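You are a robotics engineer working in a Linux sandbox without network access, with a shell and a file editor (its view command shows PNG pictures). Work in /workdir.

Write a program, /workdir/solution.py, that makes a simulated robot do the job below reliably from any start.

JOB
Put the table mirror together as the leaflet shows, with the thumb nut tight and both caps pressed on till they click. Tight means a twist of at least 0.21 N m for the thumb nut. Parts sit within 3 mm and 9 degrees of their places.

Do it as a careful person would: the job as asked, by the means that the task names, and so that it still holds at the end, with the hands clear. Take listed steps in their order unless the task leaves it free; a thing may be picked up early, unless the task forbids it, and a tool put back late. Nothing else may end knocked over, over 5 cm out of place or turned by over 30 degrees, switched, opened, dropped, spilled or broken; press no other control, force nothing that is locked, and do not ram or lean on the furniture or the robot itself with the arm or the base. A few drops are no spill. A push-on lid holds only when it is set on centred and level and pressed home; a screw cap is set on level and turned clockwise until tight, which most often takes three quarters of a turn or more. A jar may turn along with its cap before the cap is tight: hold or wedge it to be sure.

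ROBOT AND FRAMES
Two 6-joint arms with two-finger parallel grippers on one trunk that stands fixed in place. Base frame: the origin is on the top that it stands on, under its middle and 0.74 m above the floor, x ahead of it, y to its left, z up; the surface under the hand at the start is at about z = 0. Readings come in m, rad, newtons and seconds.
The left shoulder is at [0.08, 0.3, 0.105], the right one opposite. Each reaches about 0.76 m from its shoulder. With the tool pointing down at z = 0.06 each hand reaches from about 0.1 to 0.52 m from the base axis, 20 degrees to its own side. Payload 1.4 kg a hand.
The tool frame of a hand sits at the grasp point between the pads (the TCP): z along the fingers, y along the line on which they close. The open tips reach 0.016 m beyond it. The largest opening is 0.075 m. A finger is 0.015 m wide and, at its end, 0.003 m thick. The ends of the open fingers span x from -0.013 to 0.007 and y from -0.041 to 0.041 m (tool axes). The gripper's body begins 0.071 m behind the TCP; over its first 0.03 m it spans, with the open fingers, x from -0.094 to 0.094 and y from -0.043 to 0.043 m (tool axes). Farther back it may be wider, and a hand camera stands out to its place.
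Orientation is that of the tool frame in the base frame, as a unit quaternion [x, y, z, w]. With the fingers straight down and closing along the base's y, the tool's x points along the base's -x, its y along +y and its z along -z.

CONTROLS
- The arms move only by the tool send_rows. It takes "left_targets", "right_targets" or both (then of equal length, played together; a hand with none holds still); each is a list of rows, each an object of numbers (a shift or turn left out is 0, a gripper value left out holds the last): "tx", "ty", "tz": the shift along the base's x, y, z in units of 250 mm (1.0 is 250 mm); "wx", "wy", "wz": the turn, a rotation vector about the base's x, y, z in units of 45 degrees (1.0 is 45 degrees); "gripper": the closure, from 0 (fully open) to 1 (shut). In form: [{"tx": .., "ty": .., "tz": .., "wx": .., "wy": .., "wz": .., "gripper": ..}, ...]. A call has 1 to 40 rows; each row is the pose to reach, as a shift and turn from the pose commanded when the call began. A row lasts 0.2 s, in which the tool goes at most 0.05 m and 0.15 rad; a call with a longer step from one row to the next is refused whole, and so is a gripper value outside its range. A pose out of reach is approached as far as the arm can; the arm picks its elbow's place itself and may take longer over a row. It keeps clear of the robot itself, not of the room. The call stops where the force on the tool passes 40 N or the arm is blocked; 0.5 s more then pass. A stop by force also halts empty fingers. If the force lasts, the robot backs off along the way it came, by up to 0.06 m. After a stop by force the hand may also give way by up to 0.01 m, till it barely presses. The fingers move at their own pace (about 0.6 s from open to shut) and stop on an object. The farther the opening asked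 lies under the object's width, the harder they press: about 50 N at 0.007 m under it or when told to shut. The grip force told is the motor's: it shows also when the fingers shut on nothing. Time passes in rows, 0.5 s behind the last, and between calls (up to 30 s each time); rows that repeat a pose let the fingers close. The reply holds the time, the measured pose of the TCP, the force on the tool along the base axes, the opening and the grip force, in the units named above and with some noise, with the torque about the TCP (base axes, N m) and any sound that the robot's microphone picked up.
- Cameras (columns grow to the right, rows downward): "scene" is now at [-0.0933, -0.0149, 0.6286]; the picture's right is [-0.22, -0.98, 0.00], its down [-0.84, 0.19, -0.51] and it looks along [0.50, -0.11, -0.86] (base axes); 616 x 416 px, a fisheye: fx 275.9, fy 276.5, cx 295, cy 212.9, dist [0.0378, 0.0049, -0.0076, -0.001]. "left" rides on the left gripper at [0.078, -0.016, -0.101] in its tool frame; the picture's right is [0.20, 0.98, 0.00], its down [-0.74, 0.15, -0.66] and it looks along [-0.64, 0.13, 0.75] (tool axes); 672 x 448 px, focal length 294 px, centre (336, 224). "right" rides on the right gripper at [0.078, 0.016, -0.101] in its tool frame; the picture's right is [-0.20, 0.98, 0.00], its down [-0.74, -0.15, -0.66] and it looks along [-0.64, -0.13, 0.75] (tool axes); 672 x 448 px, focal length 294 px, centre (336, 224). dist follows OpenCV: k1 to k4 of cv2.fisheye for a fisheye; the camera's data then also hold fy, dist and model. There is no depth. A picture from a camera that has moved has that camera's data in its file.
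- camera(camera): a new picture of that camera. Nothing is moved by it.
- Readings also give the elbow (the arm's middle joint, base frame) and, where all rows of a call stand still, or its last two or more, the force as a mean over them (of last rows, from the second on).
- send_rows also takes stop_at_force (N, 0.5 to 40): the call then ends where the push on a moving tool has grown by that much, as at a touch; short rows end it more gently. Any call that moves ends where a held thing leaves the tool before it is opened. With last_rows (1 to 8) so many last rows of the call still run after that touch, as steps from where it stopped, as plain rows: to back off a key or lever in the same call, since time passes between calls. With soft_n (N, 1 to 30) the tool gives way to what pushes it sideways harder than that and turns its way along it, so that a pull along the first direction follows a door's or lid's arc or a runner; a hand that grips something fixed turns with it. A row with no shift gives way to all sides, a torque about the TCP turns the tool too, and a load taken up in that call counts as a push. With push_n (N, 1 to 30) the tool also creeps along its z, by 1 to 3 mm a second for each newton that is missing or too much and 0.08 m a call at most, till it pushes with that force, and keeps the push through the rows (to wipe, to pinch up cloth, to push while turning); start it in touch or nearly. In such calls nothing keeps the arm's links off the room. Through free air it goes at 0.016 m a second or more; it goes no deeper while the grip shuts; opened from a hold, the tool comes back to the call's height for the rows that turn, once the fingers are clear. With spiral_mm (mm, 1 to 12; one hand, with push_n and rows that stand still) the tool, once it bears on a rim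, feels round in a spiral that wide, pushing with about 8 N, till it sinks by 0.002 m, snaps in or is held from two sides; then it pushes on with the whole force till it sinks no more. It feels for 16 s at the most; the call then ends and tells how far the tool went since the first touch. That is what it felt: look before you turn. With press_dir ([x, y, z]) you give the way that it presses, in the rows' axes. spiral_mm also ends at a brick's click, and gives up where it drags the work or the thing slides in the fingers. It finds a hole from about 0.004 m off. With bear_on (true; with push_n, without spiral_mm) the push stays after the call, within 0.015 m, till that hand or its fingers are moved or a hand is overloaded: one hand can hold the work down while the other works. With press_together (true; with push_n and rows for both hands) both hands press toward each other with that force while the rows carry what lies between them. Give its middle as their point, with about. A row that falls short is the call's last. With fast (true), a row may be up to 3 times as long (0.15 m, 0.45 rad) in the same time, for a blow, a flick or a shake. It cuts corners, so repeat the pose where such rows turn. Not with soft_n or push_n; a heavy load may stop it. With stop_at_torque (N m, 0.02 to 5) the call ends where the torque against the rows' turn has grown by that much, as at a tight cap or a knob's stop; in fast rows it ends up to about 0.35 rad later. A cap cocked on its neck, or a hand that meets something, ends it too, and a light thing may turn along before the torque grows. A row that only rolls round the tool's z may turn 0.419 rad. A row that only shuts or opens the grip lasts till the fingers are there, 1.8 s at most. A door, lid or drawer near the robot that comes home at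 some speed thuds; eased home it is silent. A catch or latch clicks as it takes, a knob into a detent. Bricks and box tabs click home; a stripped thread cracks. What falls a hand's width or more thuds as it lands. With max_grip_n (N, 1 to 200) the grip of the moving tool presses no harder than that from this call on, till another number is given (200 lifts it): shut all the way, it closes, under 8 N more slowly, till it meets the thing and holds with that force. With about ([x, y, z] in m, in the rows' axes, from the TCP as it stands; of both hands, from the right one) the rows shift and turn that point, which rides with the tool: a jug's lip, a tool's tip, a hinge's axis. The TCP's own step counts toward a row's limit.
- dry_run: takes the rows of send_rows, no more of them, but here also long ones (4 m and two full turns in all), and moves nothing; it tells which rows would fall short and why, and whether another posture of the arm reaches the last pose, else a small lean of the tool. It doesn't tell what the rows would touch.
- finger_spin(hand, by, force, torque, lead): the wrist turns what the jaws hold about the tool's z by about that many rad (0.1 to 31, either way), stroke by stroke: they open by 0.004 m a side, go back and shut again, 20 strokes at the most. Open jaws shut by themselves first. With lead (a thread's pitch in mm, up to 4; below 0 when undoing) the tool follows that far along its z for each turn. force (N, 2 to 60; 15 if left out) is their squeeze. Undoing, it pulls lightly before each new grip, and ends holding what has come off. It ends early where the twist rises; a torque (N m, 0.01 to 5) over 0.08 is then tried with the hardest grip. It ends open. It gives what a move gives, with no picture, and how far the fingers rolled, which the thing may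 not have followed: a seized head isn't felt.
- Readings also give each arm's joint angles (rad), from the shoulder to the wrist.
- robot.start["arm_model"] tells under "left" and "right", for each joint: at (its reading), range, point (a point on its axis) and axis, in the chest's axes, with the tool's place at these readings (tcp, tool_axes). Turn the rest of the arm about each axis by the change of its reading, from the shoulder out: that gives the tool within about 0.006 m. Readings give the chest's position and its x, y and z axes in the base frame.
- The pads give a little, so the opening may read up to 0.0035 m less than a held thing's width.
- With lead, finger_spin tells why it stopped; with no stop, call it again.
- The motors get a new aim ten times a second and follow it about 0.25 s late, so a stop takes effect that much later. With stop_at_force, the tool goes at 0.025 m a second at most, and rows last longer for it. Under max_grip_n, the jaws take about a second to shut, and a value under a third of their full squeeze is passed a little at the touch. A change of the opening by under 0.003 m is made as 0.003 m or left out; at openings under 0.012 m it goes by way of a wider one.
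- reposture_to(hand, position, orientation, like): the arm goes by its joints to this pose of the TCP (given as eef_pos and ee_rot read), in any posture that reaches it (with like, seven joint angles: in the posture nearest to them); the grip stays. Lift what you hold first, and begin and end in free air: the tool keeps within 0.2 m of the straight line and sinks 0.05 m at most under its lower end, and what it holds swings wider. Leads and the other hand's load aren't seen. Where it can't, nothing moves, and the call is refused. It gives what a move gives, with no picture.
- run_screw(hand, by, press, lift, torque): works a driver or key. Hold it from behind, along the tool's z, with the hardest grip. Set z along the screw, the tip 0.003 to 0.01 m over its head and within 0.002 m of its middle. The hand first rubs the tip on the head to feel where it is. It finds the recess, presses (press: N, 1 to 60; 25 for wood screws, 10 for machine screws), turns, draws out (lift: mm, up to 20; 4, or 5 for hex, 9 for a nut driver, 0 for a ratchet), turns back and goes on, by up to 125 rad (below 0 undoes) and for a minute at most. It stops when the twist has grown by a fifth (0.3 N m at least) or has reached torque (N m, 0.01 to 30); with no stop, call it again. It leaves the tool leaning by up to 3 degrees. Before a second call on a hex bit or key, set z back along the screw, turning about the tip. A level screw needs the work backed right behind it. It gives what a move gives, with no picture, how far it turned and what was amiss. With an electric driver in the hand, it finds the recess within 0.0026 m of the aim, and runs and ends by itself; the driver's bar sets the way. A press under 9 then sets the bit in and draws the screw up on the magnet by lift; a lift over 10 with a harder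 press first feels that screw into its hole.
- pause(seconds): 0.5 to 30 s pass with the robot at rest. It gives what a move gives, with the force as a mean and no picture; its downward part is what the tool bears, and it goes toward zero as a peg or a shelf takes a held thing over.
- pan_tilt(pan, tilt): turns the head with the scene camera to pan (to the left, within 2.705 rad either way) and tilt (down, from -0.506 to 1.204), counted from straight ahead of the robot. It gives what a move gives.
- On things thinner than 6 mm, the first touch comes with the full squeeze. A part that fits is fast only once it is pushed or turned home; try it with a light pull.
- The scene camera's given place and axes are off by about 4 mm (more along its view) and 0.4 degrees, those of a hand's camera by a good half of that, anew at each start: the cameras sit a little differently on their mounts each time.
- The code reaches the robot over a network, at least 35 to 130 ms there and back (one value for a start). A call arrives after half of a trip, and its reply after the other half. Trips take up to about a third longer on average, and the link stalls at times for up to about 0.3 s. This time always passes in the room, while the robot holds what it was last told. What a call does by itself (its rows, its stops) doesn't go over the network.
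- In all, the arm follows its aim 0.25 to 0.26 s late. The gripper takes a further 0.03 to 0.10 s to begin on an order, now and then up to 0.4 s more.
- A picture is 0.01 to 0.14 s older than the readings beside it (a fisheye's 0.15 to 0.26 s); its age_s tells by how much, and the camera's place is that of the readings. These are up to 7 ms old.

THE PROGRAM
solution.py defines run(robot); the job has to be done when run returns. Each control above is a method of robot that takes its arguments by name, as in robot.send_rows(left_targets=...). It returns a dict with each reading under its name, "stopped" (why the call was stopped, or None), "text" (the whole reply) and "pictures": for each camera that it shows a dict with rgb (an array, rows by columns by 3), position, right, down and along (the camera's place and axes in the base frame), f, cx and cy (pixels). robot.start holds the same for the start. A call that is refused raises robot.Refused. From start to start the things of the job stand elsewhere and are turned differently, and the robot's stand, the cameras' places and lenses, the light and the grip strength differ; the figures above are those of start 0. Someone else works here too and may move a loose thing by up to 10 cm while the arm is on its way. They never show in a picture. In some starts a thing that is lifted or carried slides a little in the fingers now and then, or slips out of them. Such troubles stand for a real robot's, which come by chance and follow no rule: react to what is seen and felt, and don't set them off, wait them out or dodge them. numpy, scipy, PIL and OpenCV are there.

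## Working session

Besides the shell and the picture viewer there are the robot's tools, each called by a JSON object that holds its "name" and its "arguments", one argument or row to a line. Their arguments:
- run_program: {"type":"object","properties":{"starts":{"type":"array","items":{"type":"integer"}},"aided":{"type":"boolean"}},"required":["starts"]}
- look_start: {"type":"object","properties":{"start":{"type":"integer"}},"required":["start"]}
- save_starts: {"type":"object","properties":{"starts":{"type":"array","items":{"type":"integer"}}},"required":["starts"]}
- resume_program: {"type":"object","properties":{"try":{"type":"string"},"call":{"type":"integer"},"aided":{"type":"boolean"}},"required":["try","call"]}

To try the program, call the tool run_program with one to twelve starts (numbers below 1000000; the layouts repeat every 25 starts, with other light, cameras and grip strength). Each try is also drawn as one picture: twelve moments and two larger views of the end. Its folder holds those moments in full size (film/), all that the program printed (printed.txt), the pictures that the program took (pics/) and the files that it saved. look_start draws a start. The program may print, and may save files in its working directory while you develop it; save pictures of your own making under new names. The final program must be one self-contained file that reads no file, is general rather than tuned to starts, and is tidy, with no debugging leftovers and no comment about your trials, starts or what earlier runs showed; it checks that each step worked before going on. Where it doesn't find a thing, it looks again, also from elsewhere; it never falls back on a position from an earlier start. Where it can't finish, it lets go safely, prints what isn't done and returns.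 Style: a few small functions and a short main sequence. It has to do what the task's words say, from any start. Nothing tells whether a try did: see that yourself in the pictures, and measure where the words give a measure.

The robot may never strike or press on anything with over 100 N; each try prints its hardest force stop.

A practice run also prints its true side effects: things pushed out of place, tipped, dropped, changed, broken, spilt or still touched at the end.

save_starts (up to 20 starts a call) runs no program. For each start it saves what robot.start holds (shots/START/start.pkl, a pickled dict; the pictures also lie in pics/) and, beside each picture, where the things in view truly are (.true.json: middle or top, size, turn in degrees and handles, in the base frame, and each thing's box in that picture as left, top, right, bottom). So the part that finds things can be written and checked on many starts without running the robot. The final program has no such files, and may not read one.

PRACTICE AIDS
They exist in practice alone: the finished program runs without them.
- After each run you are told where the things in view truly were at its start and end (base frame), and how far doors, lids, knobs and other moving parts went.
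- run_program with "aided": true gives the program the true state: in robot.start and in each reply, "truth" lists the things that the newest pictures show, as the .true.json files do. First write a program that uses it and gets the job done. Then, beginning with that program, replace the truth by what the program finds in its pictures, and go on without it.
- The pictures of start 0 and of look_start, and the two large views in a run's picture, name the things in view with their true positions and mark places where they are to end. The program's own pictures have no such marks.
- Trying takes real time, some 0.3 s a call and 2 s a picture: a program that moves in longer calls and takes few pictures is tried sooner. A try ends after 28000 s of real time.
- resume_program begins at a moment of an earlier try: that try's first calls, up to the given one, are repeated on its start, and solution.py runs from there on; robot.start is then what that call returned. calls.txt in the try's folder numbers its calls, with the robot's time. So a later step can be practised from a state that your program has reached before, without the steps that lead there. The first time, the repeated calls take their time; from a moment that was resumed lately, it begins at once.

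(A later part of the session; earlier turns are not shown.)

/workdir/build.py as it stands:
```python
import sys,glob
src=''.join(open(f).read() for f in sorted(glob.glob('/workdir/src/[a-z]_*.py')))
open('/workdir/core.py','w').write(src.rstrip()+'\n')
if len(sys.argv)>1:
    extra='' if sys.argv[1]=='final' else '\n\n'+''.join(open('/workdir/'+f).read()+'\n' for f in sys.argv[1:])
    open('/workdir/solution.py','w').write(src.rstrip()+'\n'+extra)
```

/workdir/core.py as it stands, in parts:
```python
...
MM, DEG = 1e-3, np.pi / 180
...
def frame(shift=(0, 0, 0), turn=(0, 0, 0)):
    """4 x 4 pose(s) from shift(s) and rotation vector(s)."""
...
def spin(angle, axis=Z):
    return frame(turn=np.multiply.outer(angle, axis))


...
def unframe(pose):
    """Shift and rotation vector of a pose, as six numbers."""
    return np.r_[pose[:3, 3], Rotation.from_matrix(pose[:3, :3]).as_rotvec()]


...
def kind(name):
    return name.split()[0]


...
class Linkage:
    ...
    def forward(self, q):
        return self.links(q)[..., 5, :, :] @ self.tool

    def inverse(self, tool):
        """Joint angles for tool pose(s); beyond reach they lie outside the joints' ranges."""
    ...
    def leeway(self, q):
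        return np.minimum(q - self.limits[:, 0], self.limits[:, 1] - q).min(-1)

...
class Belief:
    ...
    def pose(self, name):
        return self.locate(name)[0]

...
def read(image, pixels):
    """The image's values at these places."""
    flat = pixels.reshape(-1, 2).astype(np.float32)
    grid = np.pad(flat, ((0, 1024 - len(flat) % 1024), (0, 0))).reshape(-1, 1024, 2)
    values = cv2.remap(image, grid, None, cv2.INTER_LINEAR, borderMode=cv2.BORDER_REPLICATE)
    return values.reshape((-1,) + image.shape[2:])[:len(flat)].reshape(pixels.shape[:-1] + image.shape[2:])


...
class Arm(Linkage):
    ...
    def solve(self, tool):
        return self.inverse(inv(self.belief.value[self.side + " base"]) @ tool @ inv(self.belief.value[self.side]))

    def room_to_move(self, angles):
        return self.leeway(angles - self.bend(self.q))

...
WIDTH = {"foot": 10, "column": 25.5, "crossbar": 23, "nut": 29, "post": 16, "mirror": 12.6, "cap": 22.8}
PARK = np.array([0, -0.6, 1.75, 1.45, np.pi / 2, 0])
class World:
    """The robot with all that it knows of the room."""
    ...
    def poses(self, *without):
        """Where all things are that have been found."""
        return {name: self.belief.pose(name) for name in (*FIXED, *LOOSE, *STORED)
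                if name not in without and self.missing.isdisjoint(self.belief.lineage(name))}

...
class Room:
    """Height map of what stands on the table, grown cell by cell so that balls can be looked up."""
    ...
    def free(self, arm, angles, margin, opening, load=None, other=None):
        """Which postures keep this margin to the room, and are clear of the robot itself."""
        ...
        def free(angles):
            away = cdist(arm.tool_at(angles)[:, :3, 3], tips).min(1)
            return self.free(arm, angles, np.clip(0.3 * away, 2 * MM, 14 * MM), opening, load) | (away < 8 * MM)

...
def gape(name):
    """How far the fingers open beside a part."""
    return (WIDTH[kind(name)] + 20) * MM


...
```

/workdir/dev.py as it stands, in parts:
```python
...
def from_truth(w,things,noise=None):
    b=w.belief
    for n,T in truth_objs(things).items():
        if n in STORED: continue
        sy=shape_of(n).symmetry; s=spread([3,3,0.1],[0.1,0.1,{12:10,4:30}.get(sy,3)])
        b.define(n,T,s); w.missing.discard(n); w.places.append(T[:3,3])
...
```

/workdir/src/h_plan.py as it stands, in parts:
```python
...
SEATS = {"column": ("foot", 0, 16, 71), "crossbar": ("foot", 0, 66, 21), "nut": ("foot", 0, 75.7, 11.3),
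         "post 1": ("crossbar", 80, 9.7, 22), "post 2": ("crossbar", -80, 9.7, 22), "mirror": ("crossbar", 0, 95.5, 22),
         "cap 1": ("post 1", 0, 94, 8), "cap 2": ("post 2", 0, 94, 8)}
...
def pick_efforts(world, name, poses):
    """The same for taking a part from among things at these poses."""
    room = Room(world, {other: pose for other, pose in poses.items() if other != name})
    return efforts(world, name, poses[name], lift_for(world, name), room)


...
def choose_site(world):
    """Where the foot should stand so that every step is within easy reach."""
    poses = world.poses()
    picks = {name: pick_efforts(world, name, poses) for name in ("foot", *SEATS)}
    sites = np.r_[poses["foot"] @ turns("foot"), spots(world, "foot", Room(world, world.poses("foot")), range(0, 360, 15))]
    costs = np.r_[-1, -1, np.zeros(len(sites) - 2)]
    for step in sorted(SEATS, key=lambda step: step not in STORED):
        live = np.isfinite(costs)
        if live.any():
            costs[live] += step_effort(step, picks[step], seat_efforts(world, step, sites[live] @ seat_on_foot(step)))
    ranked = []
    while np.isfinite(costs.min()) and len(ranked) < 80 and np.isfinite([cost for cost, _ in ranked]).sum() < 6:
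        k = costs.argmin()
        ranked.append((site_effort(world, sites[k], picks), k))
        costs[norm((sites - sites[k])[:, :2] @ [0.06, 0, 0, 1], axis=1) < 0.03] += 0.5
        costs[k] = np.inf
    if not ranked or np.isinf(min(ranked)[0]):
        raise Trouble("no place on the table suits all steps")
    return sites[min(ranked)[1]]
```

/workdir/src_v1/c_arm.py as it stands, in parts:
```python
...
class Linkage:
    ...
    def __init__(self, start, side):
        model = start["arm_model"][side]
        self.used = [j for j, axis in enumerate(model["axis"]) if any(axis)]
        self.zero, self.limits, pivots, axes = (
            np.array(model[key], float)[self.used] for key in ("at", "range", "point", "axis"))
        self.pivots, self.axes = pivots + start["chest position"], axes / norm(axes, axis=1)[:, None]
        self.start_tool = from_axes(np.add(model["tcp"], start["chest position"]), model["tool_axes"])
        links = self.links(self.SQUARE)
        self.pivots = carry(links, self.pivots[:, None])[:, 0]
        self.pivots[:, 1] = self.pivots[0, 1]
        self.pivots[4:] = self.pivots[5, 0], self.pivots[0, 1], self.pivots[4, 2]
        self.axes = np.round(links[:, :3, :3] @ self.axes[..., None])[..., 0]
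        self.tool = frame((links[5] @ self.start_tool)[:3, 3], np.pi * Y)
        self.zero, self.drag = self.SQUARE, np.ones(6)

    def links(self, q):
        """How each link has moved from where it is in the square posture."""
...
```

```bash
cd /workdir && cat > t_far.py <<'E'
import sys,json
from core import *
exec(open('dev.py').read())
L=json.load(open('layouts.json'))
for s,name,gone in ((12,'nut',['column','crossbar','foot']),(14,'cap 2',['column','crossbar','foot','nut','mirror','post 1','post 2','cap 1'])):
    st=pickle.load(open(f'shots/{s}/start.pkl','rb'))
    class R: start=st
    w=World(R); from_truth(w,L[str(s)]); room=Room(w,w.poses(name,*gone)); P=w.belief.pose(name); print(s,unframe(P),[ (n,unframe(w.belief.pose(n))[[0,1,5]]) for n in('rack','leaflet')])
    for side,arm in w.arms.items():
      for roll in (0,-15,15):
        print(side,'roll',roll)
        for pitch in (-35,20,30,35,40,45,50,55,60,70):
            yaws=np.arange(-180,180,7.5)*DEG
            T=frame(P[:3,3]+Z*0.013,np.outer(yaws,Z))@spin(np.pi-pitch*DEG,Y)@spin(roll*DEG,Z)@frame(-Z*0.008)
            q=arm.solve(T); ok=(arm.room_to_move(q)>0.04); fr=room.free(arm,q,0,(WIDTH[kind(name)]*MM,gape(name)),other=PARK)
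            if ok.any(): print(f'{pitch:4d}',''.join('#' if f else ('x' if o else '.') for o,f in zip(ok,fr)))
E
python t_far.py
```

```text
12 [ 0.63 -0.19  0.   -0.   -0.   -1.73] [('rack', array([ 0.59, -0.24, -0.79])), ('leaflet', array([ 0.58,  0.1 , -0.79]))]
left roll 0
 -35 ...xxx..........................xxx.............
  20 ........xxxxxxxxxxxxxxxxxxxxxx..................
  30 ........xxxxxxxxxxxxxxxxxxxxxx..................
  35 ........xxxxxxxxxxxxxxxxxxxxxx..................
  40 ........xxxxxxxxxxxxxxxxxxxxxx..................
  45 ........xxxxxxxxxxxxxxxxxxxxxx..................
  50 ........xxxxxxxxxxxxxxxxxxxxxx..................
  55 ........xxxxxxxxxxxxxxxxxxxxxx..................
  60 ........xxxxxxxxxxxxxxxxxxxxxx..................
  70 ........xxxxxxxxxxxxxxxxxxxxxx..................
left roll -15
 -35 .xxxxx..........................xx..............
  20 ........xxxxxxxxxxxxxxxxxxxxxx..................
  30 ........xxxxxxxxxxxxxxxxxxxxxx..................
  35 ........xxxxxxxxxxxxxxxxxxxxxx..................
  40 ........xxxxxxxxxxxxxxxxxxxxxx..................
  45 ........xxxxxxxxxxxxxxxxxxxxxx..................
  50 ........xxxxxxxxxxxxxxxxxxxxxx..................
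  55 ........xxxxxxxxxxxxxxxxxxxxxx..................
  60 ........xxxxxxxxxxxxxxxxxxxxxx..................
  70 ........xxxxxxxxxxxxxxxxxxxxxx..................
left roll 15
 -35 .....x..........................xxxxx...........
  20 ........xxxxxxxxxxxxxxxxxxxxxx..................
  30 ........xxxxxxxxxxxxxxxxxxxxxx..................
  35 ........xxxxxxxxxxxxxxxxxxxxxx..................
  40 ........xxxxxxxxxxxxxxxxxxxxxx..................
  45 ........xxxxxxxxxxxxxxxxxxxxxx..................
  50 ........xxxxxxxxxxxxxxxxxxxxxx..................
  55 ........xxxxxxxxxxxxxxxxxxxxxx..................
  60 ........xxxxxxxxxxxxxxxxxxxxxx..................
  70 ........xxxxxxxxxxxxxxxxxxxxxx..................
right roll 0
 -35 .........xxx............................xx......
  20 .................xxxxxxxxxxxxxxxxxx.............
  30 ................xxxxxxxxxxxxxxxxxxxx............
  35 ................xxxxxxxxxxxxxxxxxxxx............
  40 ................xxxxxxxxxxxxxxxxxxxx............
  45 ................xxxxxxxxxxxxxxxxxxxx............
  50 ................xxxxxxxxxxxxxxxxxxxx............
  55 ................xxxxxxxxxxxxxxxxxxxx............
  60 ................xxxxxxxxxxxxxxxxxxxx............
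  70 ................xxxxxxxxxxxxxxxxxxxx............
right roll -15
 -35 ........xxxx............................x.......
  20 .................xxxxxxxxxxxxxxxxxx.............
  30 ................xxxxxxxxxxxxxxxxxxxx............
  35 ................xxxxxxxxxxxxxxxxxxxx............
  40 ................xxxxxxxxxxxxxxxxxxxx............
  45 ................xxxxxxxxxxxxxxxxxxxx............
  50 ................xxxxxxxxxxxxxxxxxxxx............
  55 ................xxxxxxxxxxxxxxxxxxxx............
  60 ................xxxxxxxxxxxxxxxxxxxx............
  70 ................xxxxxxxxxxxxxxxxxxxx............
right roll 15
 -35 ...........x............................xxxx....
  20 .................xxxxxxxxxxxxxxxxxx.............
  30 ................xxxxxxxxxxxxxxxxxxxx............
  35 ................xxxxxxxxxxxxxxxxxxxx............
  40 ................xxxxxxxxxxxxxxxxxxxx............
  45 ................xxxxxxxxxxxxxxxxxxxx............
  50 ................xxxxxxxxxxxxxxxxxxxx............
  55 ................xxxxxxxxxxxxxxxxxxxx............
  60 ................xxxxxxxxxxxxxxxxxxxx............
  70 ................xxxxxxxxxxxxxxxxxxxx............
14 [ 0.72 -0.27  0.    0.    0.    1.13] [('rack', array([ 0.63, -0.28, -0.79])), ('leaflet', array([ 0.57,  0.1 , -0.82]))]
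left roll 0
 -35 ...xxx..........................xxx.............
  20 ........xxxxxxxxxxxxxxxxxxxxxx..................
  30 ........xxxxxxxxxxxxxxxxxxxxxx..................
  35 ........xxxxxxxxxxxxxxxxxxxxxx..................
  40 ........xxxxxxxxxxxxxxxxxxxxxx..................
  45 ........xxxxxxxxxxxxxxxxxxxxxx..................
  50 ........xxxxxxxxxxxxxxxxxxxxxx..................
  55 ........xxxxxxxxxxxxxxxxxxxxxx..................
  60 ........xxxxxxxxxxxxxxxxxxxxxx..................
  70 ........xxxxxxxxxxxxxxxxxxxxxx..................
left roll -15
 -35 .xxxxx..........................x...............
  20 ........xxxxxxxxxxxxxxxxxxxxxx..................
  30 ........xxxxxxxxxxxxxxxxxxxxxx..................
  35 ........xxxxxxxxxxxxxxxxxxxxxx..................
  40 ........xxxxxxxxxxxxxxxxxxxxxx..................
  45 ........xxxxxxxxxxxxxxxxxxxxxx..................
  50 ........xxxxxxxxxxxxxxxxxxxxxx..................
  55 ........xxxxxxxxxxxxxxxxxxxxxx..................
  60 ........xxxxxxxxxxxxxxxxxxxxxx..................
  70 ........xxxxxxxxxxxxxxxxxxxxxx..................
left roll 15
 -35 .....x..........................xxxxx...........
  20 ........xxxxxxxxxxxxxxxxxxxxxx..................
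  30 ........xxxxxxxxxxxxxxxxxxxxxx..................
  35 ........xxxxxxxxxxxxxxxxxxxxxx..................
  40 ........xxxxxxxxxxxxxxxxxxxxxx..................
  45 ........xxxxxxxxxxxxxxxxxxxxxx..................
  50 ........xxxxxxxxxxxxxxxxxxxxxx..................
  55 ........xxxxxxxxxxxxxxxxxxxxxx..................
  60 ........xxxxxxxxxxxxxxxxxxxxxx..................
  70 ........xxxxxxxxxxxxxxxxxxxxxx..................
right roll 0
 -35 .........xx...........................xxx.......
  20 ...............xxxxxxxxxxxxxxxxxxxx.............
  30 ..............xxxxxxxxxxxxxxxxxxxxx.............
  35 ..............xxxxxxxxxxxxxxxxxxxxx.............
  40 ..............xxxxxxxxxxxxxxxxxxxxx.............
  45 ..............xxxxx#xxxxxxxxxxxxxxx.............
  50 ..............xxxxxxxxxxxxxxxxxxxxx.............
  55 ..............xxxxxxxxxxxxxxxxxxxxx.............
  60 ..............xxxxxxxxxxxxxxxxxxxxx.............
  70 ...............xxxxxxxxxxxxxxxxxxxx.............
right roll -15
 -35 .......xxxx...........................xx........
  20 ...............xxxxxxxxxxxxxxxxxxxx.............
  30 ..............xxxxxxxxxxxxxxxxxxxxx.............
  35 ..............xxxxxxxxxxxxxxxxxxxxx.............
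  40 ..............xxxxxxxxxx#xxxxxxxxxx.............
  45 ..............xxxxxxxxxx#xxxxxxxxxx.............
  50 ..............xxxxxxxxxxxxxxxxxxxxx.............
  55 ..............xxxxxxxxxxxxxxxxxxxxx.............
  60 ..............xxxxxxxxxxxxxxxxxxxxx.............
  70 ...............xxxxxxxxxxxxxxxxxxxx.............
right roll 15
 -35 ..........x...........................xxxxx.....
  20 ...............xxxxxxxxxxxxxxxxxxxx.............
  30 ...............xxxxxxxxxxxxxxxxxxxx.............
  35 ..............xxxxxxxxxxxxxxxxxxxxx.............
  40 ..............xxxxxxxxxxxxxxxxxxxxx.............
  45 ..............xxxxxx###xxxxxxxxxxxx.............
  50 ..............xxxxx###xxxxxxxxxxxxx.............
  55 ..............xxxxxxxxxxxxxxxxxxxxx.............
  60 ..............xxxxxxxxxxxxxxxxxxxxx.............
  70 ...............xxxxxxxxxxxxxxxxxxxx.............
```

```bash
cd /workdir && python - <<'E'
from core import *
exec(open('dev.py').read())
st=pickle.load(open('shots/12/start.pkl','rb'))
class R: start=st
w=World(R); a=w.arms['right']
print(a.pivots, a.axes, a.limits, a.tool)
for x in (0.4,0.5,0.55,0.6,0.65,0.7,0.8,0.9):
    T=frame([x,-0.3,0.01])@spin(np.pi-20*DEG,Y); q=a.inverse(T); print(x,q,a.forward(q)[:3,3],a.leeway(q))
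E
```

```text
[[ 0.06 -0.3   0.06]
 [ 0.08 -0.3   0.1 ]
 [ 0.08 -0.3   0.37]
 [ 0.33 -0.3   0.43]
 [ 0.33 -0.3   0.35]
 [ 0.33 -0.3   0.35]] [[ 0.  0.  1.]
 [-0.  1. -0.]
 [-0.  1. -0.]
 [-0.  1. -0.]
 [-1. -0.  0.]
 [-0.  0. -1.]] [[-2.58  3.02]
 [-1.54  2.06]
 [ 0.03  3.05]
 [-1.54  1.54]
 [ 0.03  3.11]
 [-2.06  2.06]] [[-1.    0.    0.    0.28]
 [ 0.    1.    0.   -0.3 ]
 [-0.    0.   -1.    0.19]
 [ 0.    0.    0.    1.  ]]
0.4 [0.   0.2  2.07 0.52 1.57 0.  ] [ 0.4  -0.3   0.01] 0.9840840332843639
0.5 [0.   0.56 1.57 0.67 1.57 0.  ] [ 0.5  -0.3   0.01] 0.8701483416887084
0.55 [0.   0.76 1.24 0.8  1.57 0.  ] [ 0.55 -0.3   0.01] 0.7383809399559225
0.6 [0.   1.04 0.73 1.03 1.57 0.  ] [ 0.6  -0.3   0.01] 0.5093375993209861
0.65 [0.   1.3  0.24 1.25 1.57 0.  ] [ 0.62 -0.3   0.  ] 0.20532718388849736
0.7 [0.   1.32 0.24 1.23 1.57 0.  ] [ 0.62 -0.3  -0.01] 0.20532718388849736
0.8 [0.   1.36 0.24 1.19 1.57 0.  ] [ 0.63 -0.3  -0.03] 0.20532718388849736
0.9 [0.   1.39 0.24 1.17 1.57 0.  ] [ 0.63 -0.3  -0.04] 0.20532718388849736
```

```bash
cd /workdir && python - <<'E'
def sub(f,a,b):
    s=open(f).read(); assert s.count(a)==1,(f,a,s.count(a)); open(f,'w').write(s.replace(a,b))
sub('src/c_arm.py','''        self.zero, self.drag = self.SQUARE, np.ones(6)
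''','''        self.zero, self.drag = self.SQUARE, np.ones(6)
        self.limits[2, 0] = 0.35  # a little short of the stretched elbow
''')
sub('src/h_plan.py','''    picks = {name: pick_efforts(world, name, poses) for name in ("foot", *SEATS)}
''','''    order = ["foot", *SEATS]
    picks = {name: pick_efforts(world, name, world.poses(*order[:k])) for k, name in enumerate(order)}
''')
E
python build.py; sed -i 's/if ok.any(): print/if ok.any() and pitch>0: print/' t_far.py; python t_far.py
```

```text
12 [ 0.63 -0.19  0.   -0.   -0.   -1.73] [('rack', array([ 0.59, -0.24, -0.79])), ('leaflet', array([ 0.58,  0.1 , -0.79]))]
left roll 0
left roll -15
left roll 15
right roll 0
  30 .....................xxxxxxxxxx.................
  35 ...................xxxxxxxxxxxxxx...............
  40 ..................xxxxxxxxxxxxxxxx..............
  45 ..................xxxxxxxxxxxxxxxx..............
  50 .................xxxxxxxxxxxxxxxxx..............
  55 .................xxxxxxxxxxxxxxxxxx.............
  60 .................xxxxxxxxxxxxxxxxxx.............
  70 .................xxxxxxxxxxxxxxxxxx.............
right roll -15
  30 ......................xxxxxxxxxx................
  35 ....................xxxxxxxxxxxxx...............
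  40 ...................xxxxxxxxxxxxxxx..............
  45 ..................xxxxxxxxxxxxxxxxx.............
  50 ..................xxxxxxxxxxxxxxxxx.............
  55 ..................xxxxxxxxxxxxxxxxx.............
  60 .................xxxxxxxxxxxxxxxxxx.............
  70 .................xxxxxxxxxxxxxxxxxx.............
right roll 15
  30 ....................xxxxxxxxxx..................
  35 ..................xxxxxxxxxxxxxx................
  40 ..................xxxxxxxxxxxxxxx...............
  45 .................xxxxxxxxxxxxxxxxx..............
  50 .................xxxxxxxxxxxxxxxxx..............
  55 .................xxxxxxxxxxxxxxxxx..............
  60 .................xxxxxxxxxxxxxxxxxx.............
  70 ................xxxxxxxxxxxxxxxxxxx.............
14 [ 0.72 -0.27  0.    0.    0.    1.13] [('rack', array([ 0.63, -0.28, -0.79])), ('leaflet', array([ 0.57,  0.1 , -0.82]))]
left roll 0
left roll -15
left roll 15
right roll 0
  45 .......................xxxx.....................
  50 .....................xxxxxxxx...................
  55 ...................xxxxxxxxxxx..................
  60 ...................xxxxxxxxxxxx.................
  70 ..................xxxxxxxxxxxxxx................
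right roll -15
  45 .......................x#xxx....................
  50 .....................xxxxxxxxx..................
  55 ....................xxxxxxxxxxx.................
  60 ...................xxxxxxxxxxxxx................
  70 ..................xxxxxxxxxxxxxxx...............
right roll 15
  45 ......................#xxxx.....................
  50 ....................##xxxxxxx...................
  55 ...................xxxxxxxxxxx..................
  60 ..................xxxxxxxxxxxxx.................
  70 .................xxxxxxxxxxxxxxx................
```

```bash
cd /workdir && (timeout 500 python t_site.py "range(0,25,2)" > /tmp/s0.txt 2>&1 &) ; timeout 500 python t_site.py "range(1,25,2)" > /tmp/s1.txt 2>&1; sleep 12; sort -n /tmp/s0.txt /tmp/s1.txt | sed 's/np.float64//g'
```

```text
0 9s [ 0.12 -0.08] 75 move col R15 0.7+0.6|cro R12 0.7+0.5|nut R0 0.8+0.7|pos L25 0.8+0.7|pos L25 0.7+0.9|mir R35 1.0+0.6|cap R30 0.9+1.7|cap R30 0.7+1.8
1 11s [0.22 0.22] 45 move col L30 0.7+0.5|cro L12 0.8+0.6|nut L0 0.8+0.7|pos L25 0.7+0.6|pos L15 0.6+0.7|mir R55 1.0+1.1|cap L30 1.0+2.5|cap R38 0.9+2.0
2 7s [0.16 0.  ] -135 move col R15 0.7+0.7|cro L-15 0.8+1.1|nut R0 0.7+0.8|pos L25 0.7+0.8|pos L15 0.7+0.7|mir R40 1.1+0.7|cap R38 0.8+1.7|cap R30 1.0+1.8
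3 7s [ 0.2  -0.08] -105 move col R15 0.6+0.6|cro R12 0.5+0.6|nut R0 2.1+0.7|pos R25 0.8+0.6|pos L25 0.6+0.8|mir R40 0.9+0.6|cap R38 0.6+1.6|cap R30 0.6+1.7
4 6s [0.14 0.02] -135 move col R15 0.7+0.7|cro L-15 0.8+1.1|nut R0 0.6+0.9|pos L25 0.8+0.8|pos L25 0.7+0.6|mir R35 1.0+0.7|cap R45 0.8+1.7|cap R30 1.0+1.9
5 7s [0.12 0.04] -75 move col L15 0.9+0.6|cro L12 0.5+0.6|nut R0 0.8+0.9|pos L25 0.8+0.7|pos L25 0.8+0.5|mir R35 1.0+0.8|cap R38 0.7+1.7|cap L38 0.6+1.6
6 9s [ 0.14 -0.02] -120 move col L15 0.6+0.7|cro R12 0.8+0.6|nut R0 0.5+0.8|pos L25 0.7+0.8|pos L25 0.7+0.6|mir R40 1.1+0.7|cap R38 1.0+1.6|cap R30 1.0+1.8
7 6s [ 0.14 -0.02] 105 move col R15 0.6+0.7|cro L12 0.5+0.7|nut R0 0.5+0.8|pos L25 0.8+0.6|pos L25 0.8+0.8|mir R35 1.1+0.7|cap L30 0.8+1.6|cap R-32 0.8+2.5
8 8s [ 0.18 -0.1 ] -120 move col R15 0.5+0.6|cro R12 0.8+0.6|nut R0 0.6+0.7|pos L45 0.9+1.0|pos L25 0.8+0.8|mir R25 1.0+0.7|cap R30 1.0+1.8|cap R30 0.6+1.7
9 7s [ 0.16 -0.06] 60 move col R15 0.7+0.6|cro L24 0.6+0.8|nut R0 0.8+0.7|pos L25 0.8+0.7|pos L35 0.8+0.9|mir R35 1.0+0.6|cap R30 0.5+1.7|cap R30 0.9+1.7
10 7s [ 0.2  -0.06] -135 move col L15 0.4+0.8|cro L-15 0.8+1.2|nut R0 0.9+0.8|pos R25 1.0+0.6|pos L25 0.7+0.8|mir R25 0.9+0.7|cap R38 0.5+1.6|cap R22 0.8+1.9
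11 7s [0.14 0.04] 90 move col L15 0.8+0.6|cro relay 0.9+0.6|nut L0 1.0+0.8|pos L25 0.8+0.6|pos L25 0.8+0.7|mir R25 0.9+0.8|cap L45 0.9+1.6|cap R30 0.7+1.7
12 no place on the table suits all steps {'foot': (0.8), 'column': (0.6), 'crossbar': (0.8), 'nut': (inf), 'post 1': (0.7), 'post 2': (0.6), 'mirror': (1.1), 'cap 1': (0.8), 'cap 2': (0.7)}
13 8s [ 0.1  -0.08] -105 move col R15 0.7+0.6|cro R12 0.5+0.5|nut R0 0.8+0.7|pos L25 0.7+0.9|pos L25 0.6+0.7|mir R45 1.1+0.6|cap R38 1.0+1.7|cap R30 1.0+1.7
14 no place on the table suits all steps {'foot': (0.7), 'column': (0.6), 'crossbar': (0.7), 'nut': (0.9), 'post 1': (0.8), 'post 2': (0.7), 'mirror': (1.1), 'cap 1': (0.7), 'cap 2': (inf)}
15 9s [ 0.35 -0.19] 56 stay col R15 1.0+0.7|cro R24 0.9+0.7|nut R0 0.8+0.8|pos R45 0.8+0.9|pos R25 0.8+0.6|mir R35 1.0+0.7|cap R30 1.0+1.8|cap R45 0.7+1.7
16 8s [ 0.28 -0.2 ] -165 move col R15 0.7+0.6|cro relay 0.9+0.6|nut R0 0.8+0.7|pos R25 0.7+0.6|pos R25 0.7+0.7|mir R40 1.0+0.6|cap R45 0.9+1.6|cap R30 0.8+1.7
17 8s [ 0.14 -0.08] 75 move col L30 0.7+0.8|cro L12 0.6+0.8|nut relay 1.6+0.7|pos L25 0.7+0.7|pos L25 0.6+1.0|mir R45 1.1+0.6|cap R30 0.7+1.7|cap R30 0.7+1.8
18 8s [ 0.12 -0.04] -105 move col R15 0.6+0.6|cro relay 0.9+0.6|nut R0 0.7+0.8|pos R25 0.9+0.5|pos L25 0.6+0.6|mir L45 1.2+0.8|cap R30 1.1+1.6|cap L38 1.0+1.7
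19 8s [ 0.12 -0.06] 75 move col R15 0.7+0.6|cro L24 0.6+0.8|nut relay 1.5+0.7|pos L25 0.7+0.7|pos L25 0.6+0.9|mir R40 1.1+0.6|cap R30 1.0+1.7|cap R30 0.8+1.7
20 8s [0.12 0.06] 90 move col L15 0.6+0.6|cro L12 0.9+0.6|nut L0 1.3+0.7|pos L15 0.8+0.7|pos L25 0.8+0.7|mir R25 1.0+0.8|cap R30 0.7+1.9|cap R30 0.6+1.7
21 6s [0.14 0.02] 60 move col R15 0.9+0.7|cro L12 0.5+0.7|nut R0 0.8+0.9|pos L25 0.8+0.6|pos L25 0.8+0.8|mir R25 1.0+0.8|cap R30 0.6+1.9|cap R38 0.9+1.6
22 7s [ 0.24 -0.14] -120 move col R15 0.7+0.6|cro L24 0.5+1.1|nut R0 0.8+0.7|pos R25 0.7+0.6|pos R15 0.7+0.8|mir R35 0.9+0.6|cap R38 0.8+1.8|cap R30 0.7+1.7
23 7s [ 0.14 -0.04] -90 move col R15 0.8+0.6|cro L12 0.7+0.7|nut R0 0.5+0.8|pos R35 1.0+0.5|pos L25 0.8+0.6|mir R25 1.0+0.7|cap R45 0.8+1.6|cap R30 0.6+1.8
24 7s [ 0.12 -0.04] 90 move col L15 0.7+0.7|cro R12 0.5+0.6|nut R0 0.8+0.8|pos L25 0.7+0.6|pos L25 0.6+0.9|mir R40 1.1+0.6|cap R30 0.7+1.8|cap R45 0.8+1.6
```

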